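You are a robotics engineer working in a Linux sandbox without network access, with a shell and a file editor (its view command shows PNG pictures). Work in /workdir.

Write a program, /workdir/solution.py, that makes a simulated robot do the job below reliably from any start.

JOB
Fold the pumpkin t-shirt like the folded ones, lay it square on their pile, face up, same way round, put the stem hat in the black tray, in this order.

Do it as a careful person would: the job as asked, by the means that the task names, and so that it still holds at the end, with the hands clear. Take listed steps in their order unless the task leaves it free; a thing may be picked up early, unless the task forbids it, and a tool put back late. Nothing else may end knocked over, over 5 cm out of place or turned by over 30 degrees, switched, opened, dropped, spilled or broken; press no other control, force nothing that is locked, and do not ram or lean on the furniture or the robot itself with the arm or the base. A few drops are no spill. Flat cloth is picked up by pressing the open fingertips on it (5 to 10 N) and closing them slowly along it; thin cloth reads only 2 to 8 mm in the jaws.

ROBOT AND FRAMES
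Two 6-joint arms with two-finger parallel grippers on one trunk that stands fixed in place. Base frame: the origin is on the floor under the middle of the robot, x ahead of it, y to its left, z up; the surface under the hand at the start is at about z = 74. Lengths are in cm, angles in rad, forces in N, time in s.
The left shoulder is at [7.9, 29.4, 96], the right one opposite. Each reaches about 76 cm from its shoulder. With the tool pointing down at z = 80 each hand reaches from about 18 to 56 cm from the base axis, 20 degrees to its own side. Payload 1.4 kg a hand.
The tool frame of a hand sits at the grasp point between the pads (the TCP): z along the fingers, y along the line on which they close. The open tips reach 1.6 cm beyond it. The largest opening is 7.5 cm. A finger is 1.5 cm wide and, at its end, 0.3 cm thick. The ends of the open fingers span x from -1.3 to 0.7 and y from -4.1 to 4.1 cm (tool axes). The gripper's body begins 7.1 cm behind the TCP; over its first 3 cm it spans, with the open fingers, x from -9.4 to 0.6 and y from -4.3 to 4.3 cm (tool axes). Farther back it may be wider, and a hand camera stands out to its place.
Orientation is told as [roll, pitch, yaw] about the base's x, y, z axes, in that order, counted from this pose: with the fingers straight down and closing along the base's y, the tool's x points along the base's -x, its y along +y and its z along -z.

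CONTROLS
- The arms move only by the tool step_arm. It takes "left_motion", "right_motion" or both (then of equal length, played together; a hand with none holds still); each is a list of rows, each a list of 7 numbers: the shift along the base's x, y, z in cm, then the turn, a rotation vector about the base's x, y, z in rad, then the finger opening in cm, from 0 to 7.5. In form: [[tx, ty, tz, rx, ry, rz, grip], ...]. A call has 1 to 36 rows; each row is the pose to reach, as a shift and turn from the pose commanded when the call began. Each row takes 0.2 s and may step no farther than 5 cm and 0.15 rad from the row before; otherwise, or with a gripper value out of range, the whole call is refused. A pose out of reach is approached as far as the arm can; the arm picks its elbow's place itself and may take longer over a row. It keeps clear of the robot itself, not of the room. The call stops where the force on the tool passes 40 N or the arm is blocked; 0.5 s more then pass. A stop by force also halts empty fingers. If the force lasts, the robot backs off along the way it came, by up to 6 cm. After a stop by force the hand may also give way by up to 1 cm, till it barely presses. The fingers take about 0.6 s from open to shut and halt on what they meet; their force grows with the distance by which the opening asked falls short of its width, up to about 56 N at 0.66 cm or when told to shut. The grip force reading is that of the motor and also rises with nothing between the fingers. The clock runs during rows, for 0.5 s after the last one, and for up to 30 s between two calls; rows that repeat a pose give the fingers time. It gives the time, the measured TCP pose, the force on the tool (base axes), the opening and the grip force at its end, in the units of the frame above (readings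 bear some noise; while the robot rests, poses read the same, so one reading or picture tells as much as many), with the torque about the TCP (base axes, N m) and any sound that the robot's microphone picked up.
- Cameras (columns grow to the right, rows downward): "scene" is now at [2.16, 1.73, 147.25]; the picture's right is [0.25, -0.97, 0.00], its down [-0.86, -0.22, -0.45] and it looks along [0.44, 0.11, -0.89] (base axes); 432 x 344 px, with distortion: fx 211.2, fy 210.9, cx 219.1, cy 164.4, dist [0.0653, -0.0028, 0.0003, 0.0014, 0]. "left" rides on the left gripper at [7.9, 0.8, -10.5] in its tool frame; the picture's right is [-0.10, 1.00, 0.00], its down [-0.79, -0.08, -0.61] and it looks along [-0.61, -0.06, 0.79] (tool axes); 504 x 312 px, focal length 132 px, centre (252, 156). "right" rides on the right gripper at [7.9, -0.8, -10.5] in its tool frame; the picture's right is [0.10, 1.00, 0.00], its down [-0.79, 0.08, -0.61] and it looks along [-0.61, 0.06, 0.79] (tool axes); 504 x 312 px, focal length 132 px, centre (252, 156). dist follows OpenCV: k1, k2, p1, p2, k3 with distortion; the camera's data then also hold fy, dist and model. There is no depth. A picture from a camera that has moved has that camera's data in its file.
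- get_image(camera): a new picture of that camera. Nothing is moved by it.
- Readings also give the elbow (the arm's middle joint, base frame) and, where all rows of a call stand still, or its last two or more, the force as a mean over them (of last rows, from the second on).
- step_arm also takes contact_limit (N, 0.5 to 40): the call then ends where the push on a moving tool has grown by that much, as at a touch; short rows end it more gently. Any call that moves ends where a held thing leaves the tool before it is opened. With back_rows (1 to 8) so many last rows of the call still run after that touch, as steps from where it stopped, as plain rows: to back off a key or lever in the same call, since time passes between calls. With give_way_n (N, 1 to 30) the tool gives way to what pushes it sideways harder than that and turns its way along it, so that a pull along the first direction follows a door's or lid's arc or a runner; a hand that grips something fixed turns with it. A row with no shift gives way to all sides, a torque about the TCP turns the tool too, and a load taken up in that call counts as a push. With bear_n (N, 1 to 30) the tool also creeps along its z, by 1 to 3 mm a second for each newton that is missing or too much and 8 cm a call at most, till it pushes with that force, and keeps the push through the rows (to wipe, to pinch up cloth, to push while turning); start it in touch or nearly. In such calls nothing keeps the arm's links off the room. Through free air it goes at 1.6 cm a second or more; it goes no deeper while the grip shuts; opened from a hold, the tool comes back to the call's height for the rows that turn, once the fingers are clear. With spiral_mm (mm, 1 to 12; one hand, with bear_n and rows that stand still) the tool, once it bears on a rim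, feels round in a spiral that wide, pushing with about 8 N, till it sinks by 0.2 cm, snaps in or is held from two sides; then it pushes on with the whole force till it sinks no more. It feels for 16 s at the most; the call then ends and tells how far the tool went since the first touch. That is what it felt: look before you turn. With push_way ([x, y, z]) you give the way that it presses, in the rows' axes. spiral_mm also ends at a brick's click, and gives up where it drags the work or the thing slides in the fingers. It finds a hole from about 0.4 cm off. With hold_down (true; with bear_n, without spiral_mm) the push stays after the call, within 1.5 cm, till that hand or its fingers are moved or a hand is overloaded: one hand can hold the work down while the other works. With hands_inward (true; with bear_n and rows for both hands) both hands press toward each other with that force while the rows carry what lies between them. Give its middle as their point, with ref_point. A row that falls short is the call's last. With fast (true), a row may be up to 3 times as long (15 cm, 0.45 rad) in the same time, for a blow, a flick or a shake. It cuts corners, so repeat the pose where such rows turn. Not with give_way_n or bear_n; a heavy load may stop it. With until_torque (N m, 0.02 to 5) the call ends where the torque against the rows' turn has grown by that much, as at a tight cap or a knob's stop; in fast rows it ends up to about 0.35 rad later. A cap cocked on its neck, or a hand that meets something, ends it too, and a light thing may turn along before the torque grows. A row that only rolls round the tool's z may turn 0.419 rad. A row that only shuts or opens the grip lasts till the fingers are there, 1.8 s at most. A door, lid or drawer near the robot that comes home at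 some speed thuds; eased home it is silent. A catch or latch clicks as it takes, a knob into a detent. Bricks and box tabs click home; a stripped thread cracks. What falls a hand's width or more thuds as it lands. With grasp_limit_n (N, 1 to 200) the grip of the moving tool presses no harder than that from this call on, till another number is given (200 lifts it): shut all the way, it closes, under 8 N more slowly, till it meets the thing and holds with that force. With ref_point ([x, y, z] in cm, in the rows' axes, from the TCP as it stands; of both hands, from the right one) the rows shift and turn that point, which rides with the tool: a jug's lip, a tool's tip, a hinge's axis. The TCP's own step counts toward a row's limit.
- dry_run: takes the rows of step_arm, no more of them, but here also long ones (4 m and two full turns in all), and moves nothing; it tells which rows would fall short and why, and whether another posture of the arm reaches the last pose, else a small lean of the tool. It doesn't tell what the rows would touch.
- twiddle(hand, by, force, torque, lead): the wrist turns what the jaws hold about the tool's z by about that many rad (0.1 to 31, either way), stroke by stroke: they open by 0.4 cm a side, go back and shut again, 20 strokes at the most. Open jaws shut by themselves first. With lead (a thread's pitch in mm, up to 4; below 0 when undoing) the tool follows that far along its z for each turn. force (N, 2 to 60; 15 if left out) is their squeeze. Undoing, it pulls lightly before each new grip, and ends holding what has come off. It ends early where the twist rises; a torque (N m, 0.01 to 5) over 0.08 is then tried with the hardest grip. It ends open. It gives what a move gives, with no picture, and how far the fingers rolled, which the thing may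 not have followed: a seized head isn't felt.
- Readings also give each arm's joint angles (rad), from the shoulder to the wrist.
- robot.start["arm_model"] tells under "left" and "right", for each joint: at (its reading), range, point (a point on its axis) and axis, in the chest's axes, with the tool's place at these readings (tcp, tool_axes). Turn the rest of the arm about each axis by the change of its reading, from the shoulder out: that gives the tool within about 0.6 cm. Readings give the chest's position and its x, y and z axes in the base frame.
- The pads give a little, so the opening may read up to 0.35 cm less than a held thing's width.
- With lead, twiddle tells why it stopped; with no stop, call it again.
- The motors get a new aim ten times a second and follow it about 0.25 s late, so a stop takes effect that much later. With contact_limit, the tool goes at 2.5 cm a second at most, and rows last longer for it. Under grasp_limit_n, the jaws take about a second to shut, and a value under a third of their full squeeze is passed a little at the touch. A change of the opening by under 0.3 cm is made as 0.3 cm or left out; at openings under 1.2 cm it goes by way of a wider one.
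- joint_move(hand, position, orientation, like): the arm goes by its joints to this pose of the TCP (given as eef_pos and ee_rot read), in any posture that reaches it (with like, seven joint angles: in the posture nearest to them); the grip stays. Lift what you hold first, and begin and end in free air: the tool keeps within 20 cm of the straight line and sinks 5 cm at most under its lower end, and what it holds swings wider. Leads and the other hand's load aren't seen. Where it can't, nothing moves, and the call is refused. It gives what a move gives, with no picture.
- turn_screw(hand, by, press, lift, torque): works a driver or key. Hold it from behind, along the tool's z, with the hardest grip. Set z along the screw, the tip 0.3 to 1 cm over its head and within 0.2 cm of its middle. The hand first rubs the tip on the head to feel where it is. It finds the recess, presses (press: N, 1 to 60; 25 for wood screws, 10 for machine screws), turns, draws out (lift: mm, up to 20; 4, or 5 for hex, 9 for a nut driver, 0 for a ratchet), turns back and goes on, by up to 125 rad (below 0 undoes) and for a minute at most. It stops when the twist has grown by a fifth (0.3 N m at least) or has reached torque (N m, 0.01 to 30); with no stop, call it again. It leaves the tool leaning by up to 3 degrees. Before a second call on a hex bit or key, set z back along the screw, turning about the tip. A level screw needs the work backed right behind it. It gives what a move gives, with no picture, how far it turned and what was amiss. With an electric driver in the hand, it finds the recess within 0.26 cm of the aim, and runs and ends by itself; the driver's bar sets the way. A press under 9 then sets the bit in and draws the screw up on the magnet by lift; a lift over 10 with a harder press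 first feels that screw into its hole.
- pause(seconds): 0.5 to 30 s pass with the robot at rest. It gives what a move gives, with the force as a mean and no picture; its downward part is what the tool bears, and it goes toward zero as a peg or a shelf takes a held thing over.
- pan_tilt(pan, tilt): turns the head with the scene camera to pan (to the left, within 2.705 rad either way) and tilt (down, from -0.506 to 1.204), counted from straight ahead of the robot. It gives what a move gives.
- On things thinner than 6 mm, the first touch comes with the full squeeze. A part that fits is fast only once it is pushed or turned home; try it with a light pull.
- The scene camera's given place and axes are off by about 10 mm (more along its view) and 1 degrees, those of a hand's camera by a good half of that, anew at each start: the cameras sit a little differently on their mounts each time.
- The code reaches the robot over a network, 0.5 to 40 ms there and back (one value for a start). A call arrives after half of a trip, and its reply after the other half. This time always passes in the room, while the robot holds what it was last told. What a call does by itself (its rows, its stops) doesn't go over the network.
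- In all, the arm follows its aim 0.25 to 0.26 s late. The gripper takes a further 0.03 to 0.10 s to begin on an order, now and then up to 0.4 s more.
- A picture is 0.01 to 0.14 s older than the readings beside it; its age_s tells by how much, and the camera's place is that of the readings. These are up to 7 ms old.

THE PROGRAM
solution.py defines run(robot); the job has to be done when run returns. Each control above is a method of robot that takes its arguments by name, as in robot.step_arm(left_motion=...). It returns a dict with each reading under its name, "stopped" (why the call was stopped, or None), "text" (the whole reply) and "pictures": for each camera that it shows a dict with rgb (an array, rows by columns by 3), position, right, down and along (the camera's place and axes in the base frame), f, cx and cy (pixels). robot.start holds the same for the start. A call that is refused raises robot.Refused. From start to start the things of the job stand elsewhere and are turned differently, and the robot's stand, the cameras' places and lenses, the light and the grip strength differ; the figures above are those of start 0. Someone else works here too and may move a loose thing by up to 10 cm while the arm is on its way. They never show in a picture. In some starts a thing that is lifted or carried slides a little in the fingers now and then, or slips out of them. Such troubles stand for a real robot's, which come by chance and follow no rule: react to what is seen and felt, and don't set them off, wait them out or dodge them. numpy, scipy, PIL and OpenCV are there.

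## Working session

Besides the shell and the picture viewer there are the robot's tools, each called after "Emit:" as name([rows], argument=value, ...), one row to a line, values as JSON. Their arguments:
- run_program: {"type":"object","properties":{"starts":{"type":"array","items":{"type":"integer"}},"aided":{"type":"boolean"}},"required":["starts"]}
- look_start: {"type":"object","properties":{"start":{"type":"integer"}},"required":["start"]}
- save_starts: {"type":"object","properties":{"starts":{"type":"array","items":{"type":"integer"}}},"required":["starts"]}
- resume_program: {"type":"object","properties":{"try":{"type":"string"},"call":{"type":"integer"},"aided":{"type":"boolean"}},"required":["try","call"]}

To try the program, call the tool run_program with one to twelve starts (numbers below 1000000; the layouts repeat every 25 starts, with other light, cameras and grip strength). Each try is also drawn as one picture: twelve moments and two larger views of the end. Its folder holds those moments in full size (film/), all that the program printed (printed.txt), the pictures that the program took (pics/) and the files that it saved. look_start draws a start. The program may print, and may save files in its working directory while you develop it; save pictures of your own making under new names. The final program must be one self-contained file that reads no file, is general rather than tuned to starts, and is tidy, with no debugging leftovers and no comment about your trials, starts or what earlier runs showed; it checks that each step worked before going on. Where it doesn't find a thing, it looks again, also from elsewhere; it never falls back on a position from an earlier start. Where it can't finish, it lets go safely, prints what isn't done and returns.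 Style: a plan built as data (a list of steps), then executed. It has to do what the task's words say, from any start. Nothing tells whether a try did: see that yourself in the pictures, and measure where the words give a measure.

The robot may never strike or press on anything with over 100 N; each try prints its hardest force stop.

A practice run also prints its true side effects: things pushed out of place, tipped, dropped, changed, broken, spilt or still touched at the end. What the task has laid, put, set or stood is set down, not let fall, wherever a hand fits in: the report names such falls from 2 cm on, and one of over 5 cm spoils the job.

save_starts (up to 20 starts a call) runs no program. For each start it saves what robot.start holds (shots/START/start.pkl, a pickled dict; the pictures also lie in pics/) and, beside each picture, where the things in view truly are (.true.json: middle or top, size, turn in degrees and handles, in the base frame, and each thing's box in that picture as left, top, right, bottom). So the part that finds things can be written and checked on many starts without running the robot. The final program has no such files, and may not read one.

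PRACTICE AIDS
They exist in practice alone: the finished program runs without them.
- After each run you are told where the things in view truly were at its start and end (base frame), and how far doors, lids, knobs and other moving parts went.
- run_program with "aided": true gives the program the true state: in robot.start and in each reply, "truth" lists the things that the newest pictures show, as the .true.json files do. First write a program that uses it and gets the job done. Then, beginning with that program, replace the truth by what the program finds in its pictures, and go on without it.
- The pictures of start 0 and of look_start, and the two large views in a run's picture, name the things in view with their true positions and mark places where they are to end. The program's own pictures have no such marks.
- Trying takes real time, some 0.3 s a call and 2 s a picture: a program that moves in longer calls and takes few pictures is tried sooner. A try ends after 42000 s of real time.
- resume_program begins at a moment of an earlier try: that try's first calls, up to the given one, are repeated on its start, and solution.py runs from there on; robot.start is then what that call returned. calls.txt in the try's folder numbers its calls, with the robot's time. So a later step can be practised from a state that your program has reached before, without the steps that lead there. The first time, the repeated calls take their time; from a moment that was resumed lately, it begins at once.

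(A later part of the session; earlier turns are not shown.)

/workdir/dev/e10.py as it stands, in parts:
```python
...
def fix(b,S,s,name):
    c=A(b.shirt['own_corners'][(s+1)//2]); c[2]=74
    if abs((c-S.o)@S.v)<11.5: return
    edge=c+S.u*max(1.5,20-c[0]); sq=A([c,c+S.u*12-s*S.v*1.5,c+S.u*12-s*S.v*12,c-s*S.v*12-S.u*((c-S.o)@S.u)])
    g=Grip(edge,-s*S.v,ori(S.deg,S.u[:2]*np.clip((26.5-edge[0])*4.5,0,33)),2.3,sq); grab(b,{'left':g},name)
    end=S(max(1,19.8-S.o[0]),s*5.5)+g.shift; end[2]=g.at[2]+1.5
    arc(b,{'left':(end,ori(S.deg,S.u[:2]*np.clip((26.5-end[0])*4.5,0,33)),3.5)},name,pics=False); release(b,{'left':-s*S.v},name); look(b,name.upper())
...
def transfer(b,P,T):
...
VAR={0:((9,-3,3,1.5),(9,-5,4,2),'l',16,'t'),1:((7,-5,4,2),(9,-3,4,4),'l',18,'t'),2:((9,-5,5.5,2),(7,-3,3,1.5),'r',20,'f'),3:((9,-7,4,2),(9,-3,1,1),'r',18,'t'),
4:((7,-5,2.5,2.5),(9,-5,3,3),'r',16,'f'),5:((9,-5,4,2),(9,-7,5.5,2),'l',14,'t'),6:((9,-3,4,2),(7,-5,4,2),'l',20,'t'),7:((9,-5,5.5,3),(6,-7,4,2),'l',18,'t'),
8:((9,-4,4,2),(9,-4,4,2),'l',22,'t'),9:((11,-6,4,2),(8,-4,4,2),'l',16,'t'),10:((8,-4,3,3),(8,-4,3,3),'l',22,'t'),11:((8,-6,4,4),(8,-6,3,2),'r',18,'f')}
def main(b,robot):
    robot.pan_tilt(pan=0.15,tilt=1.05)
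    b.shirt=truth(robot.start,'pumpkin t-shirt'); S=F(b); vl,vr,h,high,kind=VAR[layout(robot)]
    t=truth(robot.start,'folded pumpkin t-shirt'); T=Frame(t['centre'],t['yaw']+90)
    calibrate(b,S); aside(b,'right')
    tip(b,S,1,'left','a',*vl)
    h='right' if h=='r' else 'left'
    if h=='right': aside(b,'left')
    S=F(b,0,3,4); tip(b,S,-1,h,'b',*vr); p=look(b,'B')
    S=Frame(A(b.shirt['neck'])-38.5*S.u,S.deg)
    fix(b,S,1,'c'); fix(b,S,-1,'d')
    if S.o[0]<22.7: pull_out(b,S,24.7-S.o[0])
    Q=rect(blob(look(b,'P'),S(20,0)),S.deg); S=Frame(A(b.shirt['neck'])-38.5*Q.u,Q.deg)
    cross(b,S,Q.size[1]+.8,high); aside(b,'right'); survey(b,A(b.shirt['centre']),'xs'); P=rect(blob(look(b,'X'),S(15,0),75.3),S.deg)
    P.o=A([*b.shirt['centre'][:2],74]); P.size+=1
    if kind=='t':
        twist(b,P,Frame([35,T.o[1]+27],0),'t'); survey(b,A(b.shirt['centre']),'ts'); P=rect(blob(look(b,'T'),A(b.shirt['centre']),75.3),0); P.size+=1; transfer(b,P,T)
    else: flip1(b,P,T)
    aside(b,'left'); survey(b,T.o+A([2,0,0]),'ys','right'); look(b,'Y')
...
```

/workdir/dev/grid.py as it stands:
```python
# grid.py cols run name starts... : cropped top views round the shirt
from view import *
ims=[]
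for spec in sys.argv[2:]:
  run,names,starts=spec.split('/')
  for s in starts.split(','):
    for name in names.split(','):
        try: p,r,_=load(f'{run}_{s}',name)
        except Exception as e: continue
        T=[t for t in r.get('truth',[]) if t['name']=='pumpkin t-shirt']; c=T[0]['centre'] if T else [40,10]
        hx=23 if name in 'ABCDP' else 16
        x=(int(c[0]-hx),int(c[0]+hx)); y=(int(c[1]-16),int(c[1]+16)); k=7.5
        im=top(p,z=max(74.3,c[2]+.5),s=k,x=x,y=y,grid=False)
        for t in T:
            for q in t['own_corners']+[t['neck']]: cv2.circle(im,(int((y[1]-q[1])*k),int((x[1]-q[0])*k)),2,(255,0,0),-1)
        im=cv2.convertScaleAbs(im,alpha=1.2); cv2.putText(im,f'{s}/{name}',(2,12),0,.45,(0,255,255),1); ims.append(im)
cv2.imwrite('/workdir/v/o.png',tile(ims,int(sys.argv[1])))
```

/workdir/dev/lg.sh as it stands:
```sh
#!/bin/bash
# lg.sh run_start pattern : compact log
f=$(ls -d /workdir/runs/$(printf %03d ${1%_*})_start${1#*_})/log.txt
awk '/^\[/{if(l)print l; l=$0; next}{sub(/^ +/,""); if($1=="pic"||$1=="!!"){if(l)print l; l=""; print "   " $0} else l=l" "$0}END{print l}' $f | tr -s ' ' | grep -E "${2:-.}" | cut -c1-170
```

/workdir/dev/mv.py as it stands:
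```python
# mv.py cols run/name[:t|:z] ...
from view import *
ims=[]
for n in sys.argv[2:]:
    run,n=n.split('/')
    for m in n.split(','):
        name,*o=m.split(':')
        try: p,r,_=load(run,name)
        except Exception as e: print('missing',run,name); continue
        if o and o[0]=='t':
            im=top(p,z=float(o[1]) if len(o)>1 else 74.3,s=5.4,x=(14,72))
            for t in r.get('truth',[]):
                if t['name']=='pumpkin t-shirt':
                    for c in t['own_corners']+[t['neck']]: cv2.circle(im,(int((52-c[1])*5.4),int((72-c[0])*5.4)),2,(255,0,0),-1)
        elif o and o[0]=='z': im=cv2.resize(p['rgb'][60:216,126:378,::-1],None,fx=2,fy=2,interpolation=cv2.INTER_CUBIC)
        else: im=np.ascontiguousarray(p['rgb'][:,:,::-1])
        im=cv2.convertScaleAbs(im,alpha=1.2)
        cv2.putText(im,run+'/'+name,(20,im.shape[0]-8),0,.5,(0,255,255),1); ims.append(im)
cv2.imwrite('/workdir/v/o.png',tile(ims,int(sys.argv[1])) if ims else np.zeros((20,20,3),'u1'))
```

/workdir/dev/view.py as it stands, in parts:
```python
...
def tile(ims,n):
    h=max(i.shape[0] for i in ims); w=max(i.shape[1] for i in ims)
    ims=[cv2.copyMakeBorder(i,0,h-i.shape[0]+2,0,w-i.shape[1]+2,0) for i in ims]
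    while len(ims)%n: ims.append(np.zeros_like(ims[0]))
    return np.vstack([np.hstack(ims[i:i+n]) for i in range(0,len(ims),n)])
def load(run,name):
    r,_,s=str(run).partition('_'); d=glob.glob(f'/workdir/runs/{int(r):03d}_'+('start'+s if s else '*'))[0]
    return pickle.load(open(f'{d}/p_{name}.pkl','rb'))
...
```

View /workdir/v/o.png

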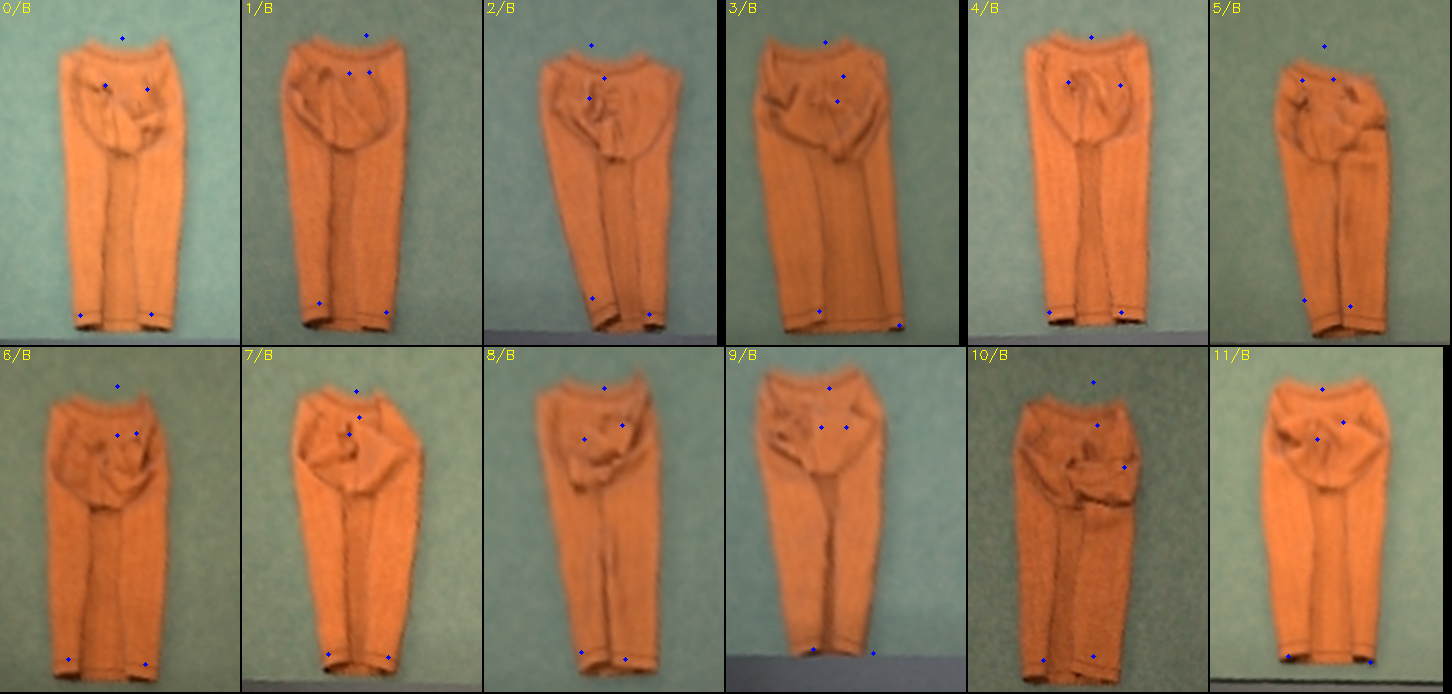

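```bash
cd /workdir/dev && cat > t.py <<'E'
from view import *
import re
np.set_printoptions(precision=1,suppress=True,linewidth=200)
src=open('e10.py').read(); exec(src[src.index('VAR='):src.index('def main')])
def sh(run,nm):
    p,r,l=load(run,nm); t=[t for t in r['truth'] if t['name']=='pumpkin t-shirt'][0]; return np.array(t['own_corners']+[t['neck']])[:,:2]@[1,1j]
for s in range(12):
    run=f'14_{s}'; c0=sh(run,'call'); u=(c0[4]-(c0[0]+c0[1])/2); u/=abs(u)
    f=lambda c,o:np.array([((c-o)/u).real+38.5,((c-o)/u).imag]).T
    a=sh(run,'al3'); bb=sh(run,'B'); h=VAR[s][2]
    print(s,'L',VAR[s][0],'hem',f(a,a[4])[1],'tip',f(a,a[4])[2],'neck',f(a,c0[4])[4],'| R',h,VAR[s][1],'hem',f(bb,bb[4])[0],'tip',f(bb,bb[4])[3],'neck',f(bb,a[4])[4])
E
python3 t.py; python3 mv.py 3 14_0/xs,t2,t3,t5,ts,yl0 14_6/xs,t3,ts 14_1/xs,t3,ts
```

```text
0 L (9, -3, 3, 1.5) hem [1.5 4.5] tip [31.3 -3.3] neck [38.4  1.4] | R l (9, -5, 4, 2) hem [ 1.7 -3.8] tip [32.2  2.4] neck [38.8 -1.3]
1 L (7, -5, 4, 2) hem [2.7 3.3] tip [33.3 -0.5] neck [38.1  1.1] | R l (9, -3, 4, 4) hem [ 1.6 -3.2] tip [33.5  2.2] neck [39.  -2.4]
2 L (9, -5, 5.5, 2) hem [ 4.7 -0.1] tip [33.6 -1. ] neck [37.9  1.4] | R r (7, -3, 3, 1.5) hem [ 2.4 -6.2] tip [31.5  0.5] neck [39.  -1.6]
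3 L (9, -7, 4, 2) hem [2.9 0. ] tip [33.5 -2.1] neck [38.   2.4] | R r (9, -3, 1, 1) hem [ 0.6 -9.5] tip [30.6 -1.6] neck [38.8 -1.1]
4 L (7, -5, 2.5, 2.5) hem [1.5 4.6] tip [31.8 -3.6] neck [38.5  1.2] | R r (9, -5, 3, 3) hem [ 1.8 -3.7] tip [32.5  3.1] neck [38.5 -1.5]
5 L (9, -5, 4, 2) hem [3.2 2.2] tip [32.9 -1.8] neck [38.4  1.6] | R l (9, -7, 5.5, 2) hem [ 3.7 -1.7] tip [34.   3.2] neck [38.4 -1.9]
6 L (9, -3, 4, 2) hem [2.4 4.3] tip [32.6 -2.7] neck [37.7  1.7] | R l (7, -5, 4, 2) hem [ 1.6 -4.7] tip [32.  -0.1] neck [39.3 -1.7]
7 L (9, -5, 5.5, 3) hem [4.  2.9] tip [35.  -0.6] neck [37.2  1.2] | R l (6, -7, 4, 2) hem [ 3.  -4.2] tip [32.8  1. ] neck [39.2 -1. ]
8 L (9, -4, 4, 2) hem [3.3 2.9] tip [33.1 -2. ] neck [38.1  1.2] | R l (9, -4, 4, 2) hem [ 2.2 -1.3] tip [31.7  2.9] neck [39.  -1.5]
9 L (11, -6, 4, 2) hem [3.2 2.3] tip [33.  -3.1] neck [38.3  1.5] | R l (8, -4, 4, 2) hem [ 2.9 -4.7] tip [33.2  1.3] neck [38.5 -1.1]
10 L (8, -4, 3, 3) hem [1.2 5.2] tip [32.7 -0.9] neck [38.4  1.5] | R l (8, -4, 3, 3) hem [ 2.1 -1.4] tip [27.5 -4.5] neck [38.4 -0.2]
11 L (8, -6, 4, 4) hem [2.5 3.3] tip [34.  -2.9] neck [38.5  1.9] | R r (8, -6, 3, 2) hem [ 2.  -6.3] tip [31.8  0.7] neck [39.2 -1.6]
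```

View /workdir/v/o.png

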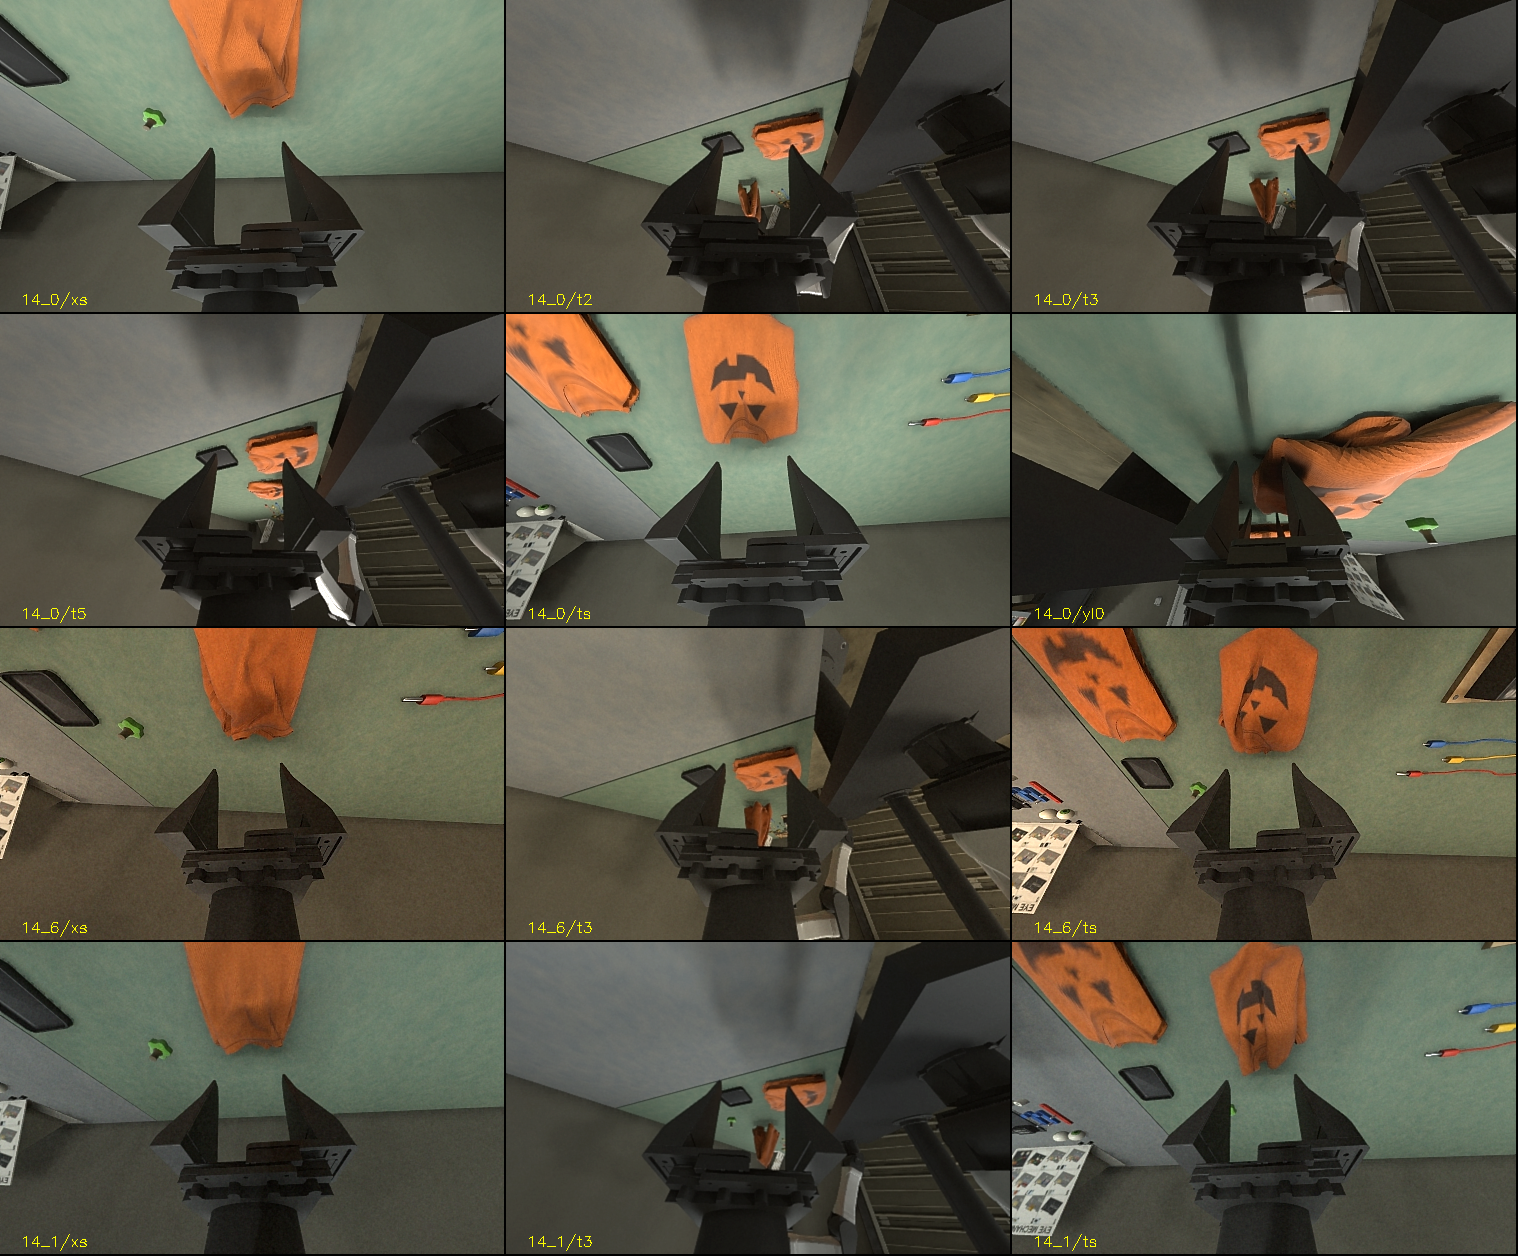

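```bash
cd /workdir/dev && python3 - <<'E'
from view import *
ims=[]
for run,n in [('14_0','am'),('14_0','a2'),('14_0','bm'),('14_4','am'),('14_4','bm'),('14_3','bm'),('13_4','a2'),('13_7','a2'),('13_5','a2')]:
    p,r,l=load(run,n); im=cv2.convertScaleAbs(cv2.resize(p['rgb'][0:190,100:404,::-1],None,fx=1.65,fy=1.65,interpolation=cv2.INTER_CUBIC),alpha=1.2); cv2.putText(im,run+n,(2,12),0,.45,(0,255,255),1); ims.append(im)
for run,n in [('14_0','xlh'),('14_4','xlh'),('14_4','xrh')]:
    p,r,l=load(run,n); im=cv2.convertScaleAbs(cv2.resize(p['rgb'][95:215,156:348,::-1],None,fx=2.6,fy=2.6,interpolation=cv2.INTER_CUBIC),alpha=1.7); cv2.putText(im,run+n,(2,12),0,.45,(0,255,255),1); ims.append(im)
cv2.imwrite('/workdir/v/o.png',tile(ims,3))
E
```

```text
(no output)
```

View /workdir/v/o.png

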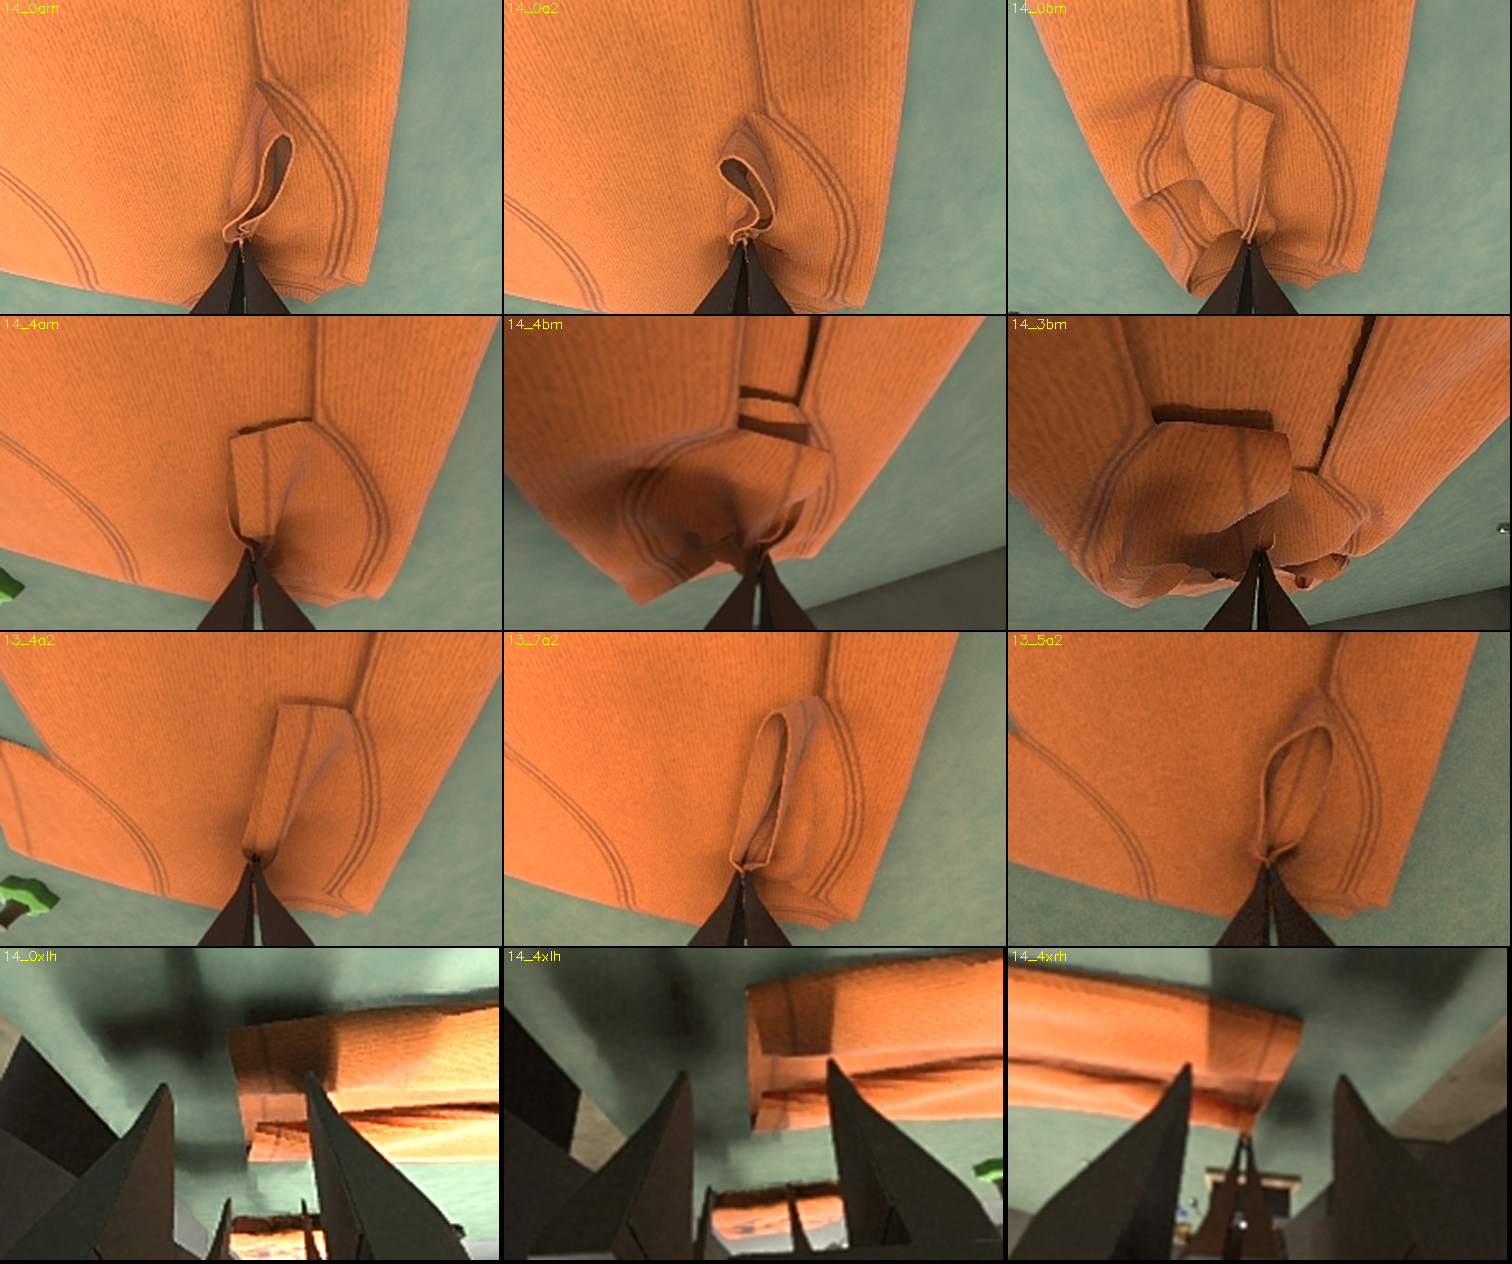

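```bash
cd /workdir/dev && ./lg.sh 14_0 | grep -v ' pic ' | sed -n '/survey/,$p' | sed -n '7,$p' | cut -c1-200 | sed 's/F \[[^]]*\]//g' | head -48; ./lg.sh 14_1 'STOP'
```

```text
[98.6] over l [43.25 17.28 79.8 ] [-0.7 0.2 86.6]  o 5.51 0.0 cmd [43.02 17.24 78.7 ]
 !! aim left [1.3 0.5 0. ] 0.99
[99.5] align l [43.97 17.69 77.56] [ 0.2 -0.1 87. ]  o 4.61 0.1 cmd [44.09 17.7 76.8 ]
[101.5] press l [44.49 17.63 75.72] [-0.6 0. 87.1]  o 4.61 0.2 cmd [44.09 17.7 74.51]
 !! touch left [0.9 0.7 0. ] 0.95 e -0.54 side 0.36
[103.2] pinch l [46.4 17.77 74.97] [ 0. 0. 86.7]  o 0.31 54.5 cmd [46.53 17.93 73.66]
[104.2] ease l [46.23 17.84 75.9 ] [ 1.4 -0.2 86.7]  o 0.31 54.4 cmd [46.82 17.96 76.47]
[106.9] lift l [54.6 18.51 95.61] [-12.7 2.3 86.5]  o 0.31 54.5 cmd [54.79 18.39 96.5 ]
[114.1] twist l [47.04 10.64 96.11] [ 11. -3.9 -98.2]  o 0.27 52.5 cmd [47. 10.4 96.5]
[118.1] lay l [28.54 10.16 77.18] [ 0.9 -0.7 -98.5]  o 0.27 52.7 cmd [28. 10.4 76.5]
[120.1] open l [25.96 10.71 82.49] [ -0.6 0.5 -98.6]  o 2.47 0.0 cmd [26. 10.4 82.5]
[123.2] survey l [41.84 12.03 92.48] [-2.2 -4.7 -0.4]  o 6.95 0.0 cmd [41.8 11.9 92. ]
[124.6] aside r [ 30.37 -21.93 88.83] [ 14.5 -14.3 43.3]  o 2.99 0.0 cmd [ 30. -22. 88.]
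[126.5] aside l [35.98 42.14 88.42] [-7.6 -8. 20.5]  o 2.95 0.0 cmd [36. 42. 88.]
[129.6] park l [24.16 49.95 97.92] [ -0.2 -16.5 44.6]  o 3.85 0.2 cmd [24. 50. 98.] r [ 24.2 -44.92 98.54] [ -2.6 -15.3 -29.2]  o 4.
 !! rect [37.2 10.9] 0.0 [19.1 19.3] fill 0.89
[133.6] near l [30.91 23.21 85.51] [ -0.2 -21.8 -89.4]  o 5.45 0.0 cmd [30.91 22.88 85.2 ] r [31.05 -1.18 85.99] [ -0.4 -21.9 89.6]  
[134.9] over l [28.14 17.96 79.44] [ 0.6 -22.8 -90.2]  o 5.45 0.1 cmd [27.91 17.88 78.7 ] r [28.09 4.06 79.83] [ -0.3 -22.5 90.5]  o
 !! aim left [ 2.7 -3.5 0. ] 0.94
 !! aim right [0.8 3.4 0. ] 0.98
[135.9] align l [29.1 17.02 78.31] [ -1. -18.8 -89.6]  o 4.55 0.1 cmd [29.1 17.02 78.31] r [28.38 4.83 78.75] [ 1.4 -18.6 89. ]  o 4.
 !! left hand out of reach, approached as far as the arm can: row 2 (row 2: the arm would meet the other arm; short by 1.0 cm and 0.0 rad)
[137.9] press l [29.06 17.02 76.49] [ -1.4 -18.3 -89.7]  o 4.55 0.1 cmd [29.1 17.02 75.79] r [28.37 4.64 77.07] [ 1.4 -17.6 88.9]  o 4.
 !! touch left [ 1.1 -4. 0. ] 0.89 e -0.05 side 3.14
 !! touch right [0.7 2.6 0. ] 0.97 e 0.24 side 1.83
[138.8] align STOP:stopped in row 2 (left hand): the arm was blocked (hand on the other arm); the commanded p l [29.24 17.3 76.79] [ -1. -17.6 -90. ]  
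 !! left hand out of reach, approached as far as the arm can: row 2 (row 2: the arm would meet the other arm; short by 2.2 cm and 0.035 rad)
 !! right hand out of reach, approached as far as the arm can: row 2 (row 2: the arm would meet the other arm; short by 1.0 cm and 0.035 rad)
 !! stops so far: 1
[140.7] press l [29.31 17.27 74.97] [ -0.8 -17.6 -90. ]  o 4.55 0.0 cmd [29.24 17.3 74.28] r [28.55 4.8 75.86] [ 0.8 -17.9 89.2]  o 4
 !! stops so far: 1
 !! touch left [ 1. -5.6 0. ] 0.92 e -0.39 side 4.99
 !! touch right [0.8 1.8 0. ] 0.96 e 0.16 side 0.87
[141.9] align l [28.54 16.19 78.47] [ -1.8 -18.1 -88.9]  o 4.55 0.0 cmd [28.54 16.19 78.47] r [27.87 3.73 77.96] [ 2.2 -16.9 88.7]  o
 !! left hand out of reach, approached as far as the arm can: row 3 (row 3: the arm would meet the other arm; short by 0.6 cm and 0.017 rad)
 !! stops so far: 1
[143.9] press l [28.85 15.94 77.26] [ -1.2 -18.4 -89.2]  o 4.55 0.1 cmd [28.54 16.19 76.57] r [28. 3.52 76.79] [ 1.9 -16.8 88.6]  o 4.
 !! stops so far: 1
 !! touch left [ 1.1 -4.7 0. ] 0.98 e 0.16 side 2.77
 !! touch right [0.5 1.7 0. ] 0.97 e 0.42 side 2.05
[144.8] align STOP:stopped in row 2 (left hand): the arm was blocked (hand on the other arm); the commanded p l [28.88 16.05 77.59] [ -1.1 -18.2 -89.2]  
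 !! left hand out of reach, approached as far as the arm can: row 2 (row 2: the arm would meet the other arm; short by 1.8 cm and 0.052 rad)
 !! right hand out of reach, approached as far as the arm can: row 2 (row 2: the arm would meet the other arm; short by 1.1 cm and 0.052 rad)
 !! stops so far: 2
[146.7] press l [28.9 16.01 75.54] [ -1.2 -18.2 -89.2]  o 4.55 0.0 cmd [28.88 16.05 74.83] r [27.98 3.37 75.2 ] [ 2. -16.5 88.5]  o 4.
 !! stops so far: 2
 !! touch left [ 0.9 -5.3 0. ] 0.94 e -0.09 side 3.43
 !! touch right [0.5 4. 0. ] 0.98 e 0.44 side 4.51
[81.2] open STOP:stopped in row 4 (right hand): the force on the tool passed its limit at 40 N (the reading l [60.22 30.94 76.71] [ 12.6 -33.5 -98.8] F [0.8, 0.6, -0.1] o
```

```bash
cd /workdir/dev
python3 mv.py 3 14_6/yl0,y2,y3,y4,y5,ys; ./lg.sh 14_6 | grep -v ' pic ' | tail -22 | cut -c1-200 | sed 's/F \[[^]]*\]//g' | head -14
```

```text
[146.0] press l [29.28 19.17 75.17] [ 0.7 -22.2 -91.6]  o 4.6 0.0 cmd [29.07 19.6 74.51] r [28.4 6.91 75.99] [ -0.8 -22.6 88.5]  o 4.
 !! touch left [ 2.4 -2. 0. ] 0.78 e -0.26 side 0.74
 !! touch right [ 2. -0.7 0. ] 0.94 e -0.13 side 1.17
[147.2] align l [29.12 18.45 77.24] [ 0.7 -22.3 -91.7]  o 4.6 0.0 cmd [28.79 18.87 76.8 ] r [28.25 5.62 77.97] [ -0.6 -22.3 88.4]  o 4
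[149.1] press l [29.13 18.46 75.19] [ 0.6 -22.3 -91.5]  o 4.6 0.0 cmd [28.79 18.87 74.53] r [28.27 5.55 75.95] [ -0.7 -22.3 88.4]  o 
 !! touch left [ 2.4 -1. 0. ] 0.75 e -0.15 side 0.98
 !! touch right [ 1.9 -0. 0. ] 0.94 e -0.15 side 0.9
[150.2] align l [28.71 19.41 77.25] [ 0.5 -22.1 -91.5]  o 4.6 0.1 cmd [28.66 19.85 76.8 ] r [28.32 6.24 78.03] [ -0.7 -22.5 88.6]  o 
[152.2] press l [28.61 19.47 75.06] [ 0.2 -22. -91.4]  o 4.6 0.1 cmd [28.66 19.85 74.41] r [28.34 6.46 75.91] [ -0.7 -22.6 88.7]  o 4.56
 !! touch left [ 2.2 -2.4 0. ] 0.82 e 0.23 side 1.42
 !! touch right [ 1.8 -0.2 0. ] 0.92 e -0.3 side 0.22
[153.9] pinch l [30.74 19.47 74.47] [ 0. -21.8 -91.2]  o 0.2 14.6 cmd [31.11 19.78 73.76] r [30.28 6.33 74.95] [ 0. -22.6 88.5]  o 0.
[154.9] ease l [30.72 19.58 76.17] [ -0.8 -21.6 -91. ]  o 0.2 14.7 cmd [31.41 19.78 75.97] r [30.15 5.76 76.25] [ 1. -21.1 88.1]  o 0
[157.8] lift l [38.34 19.86 98.72] [ 19.4 -21.3 -95.1]  o 0.2 14.5 cmd [38.75 19.9 99. ] r [38.37 6.38 99.05] [-19.8 -21.1 92. ]  o 0.
```

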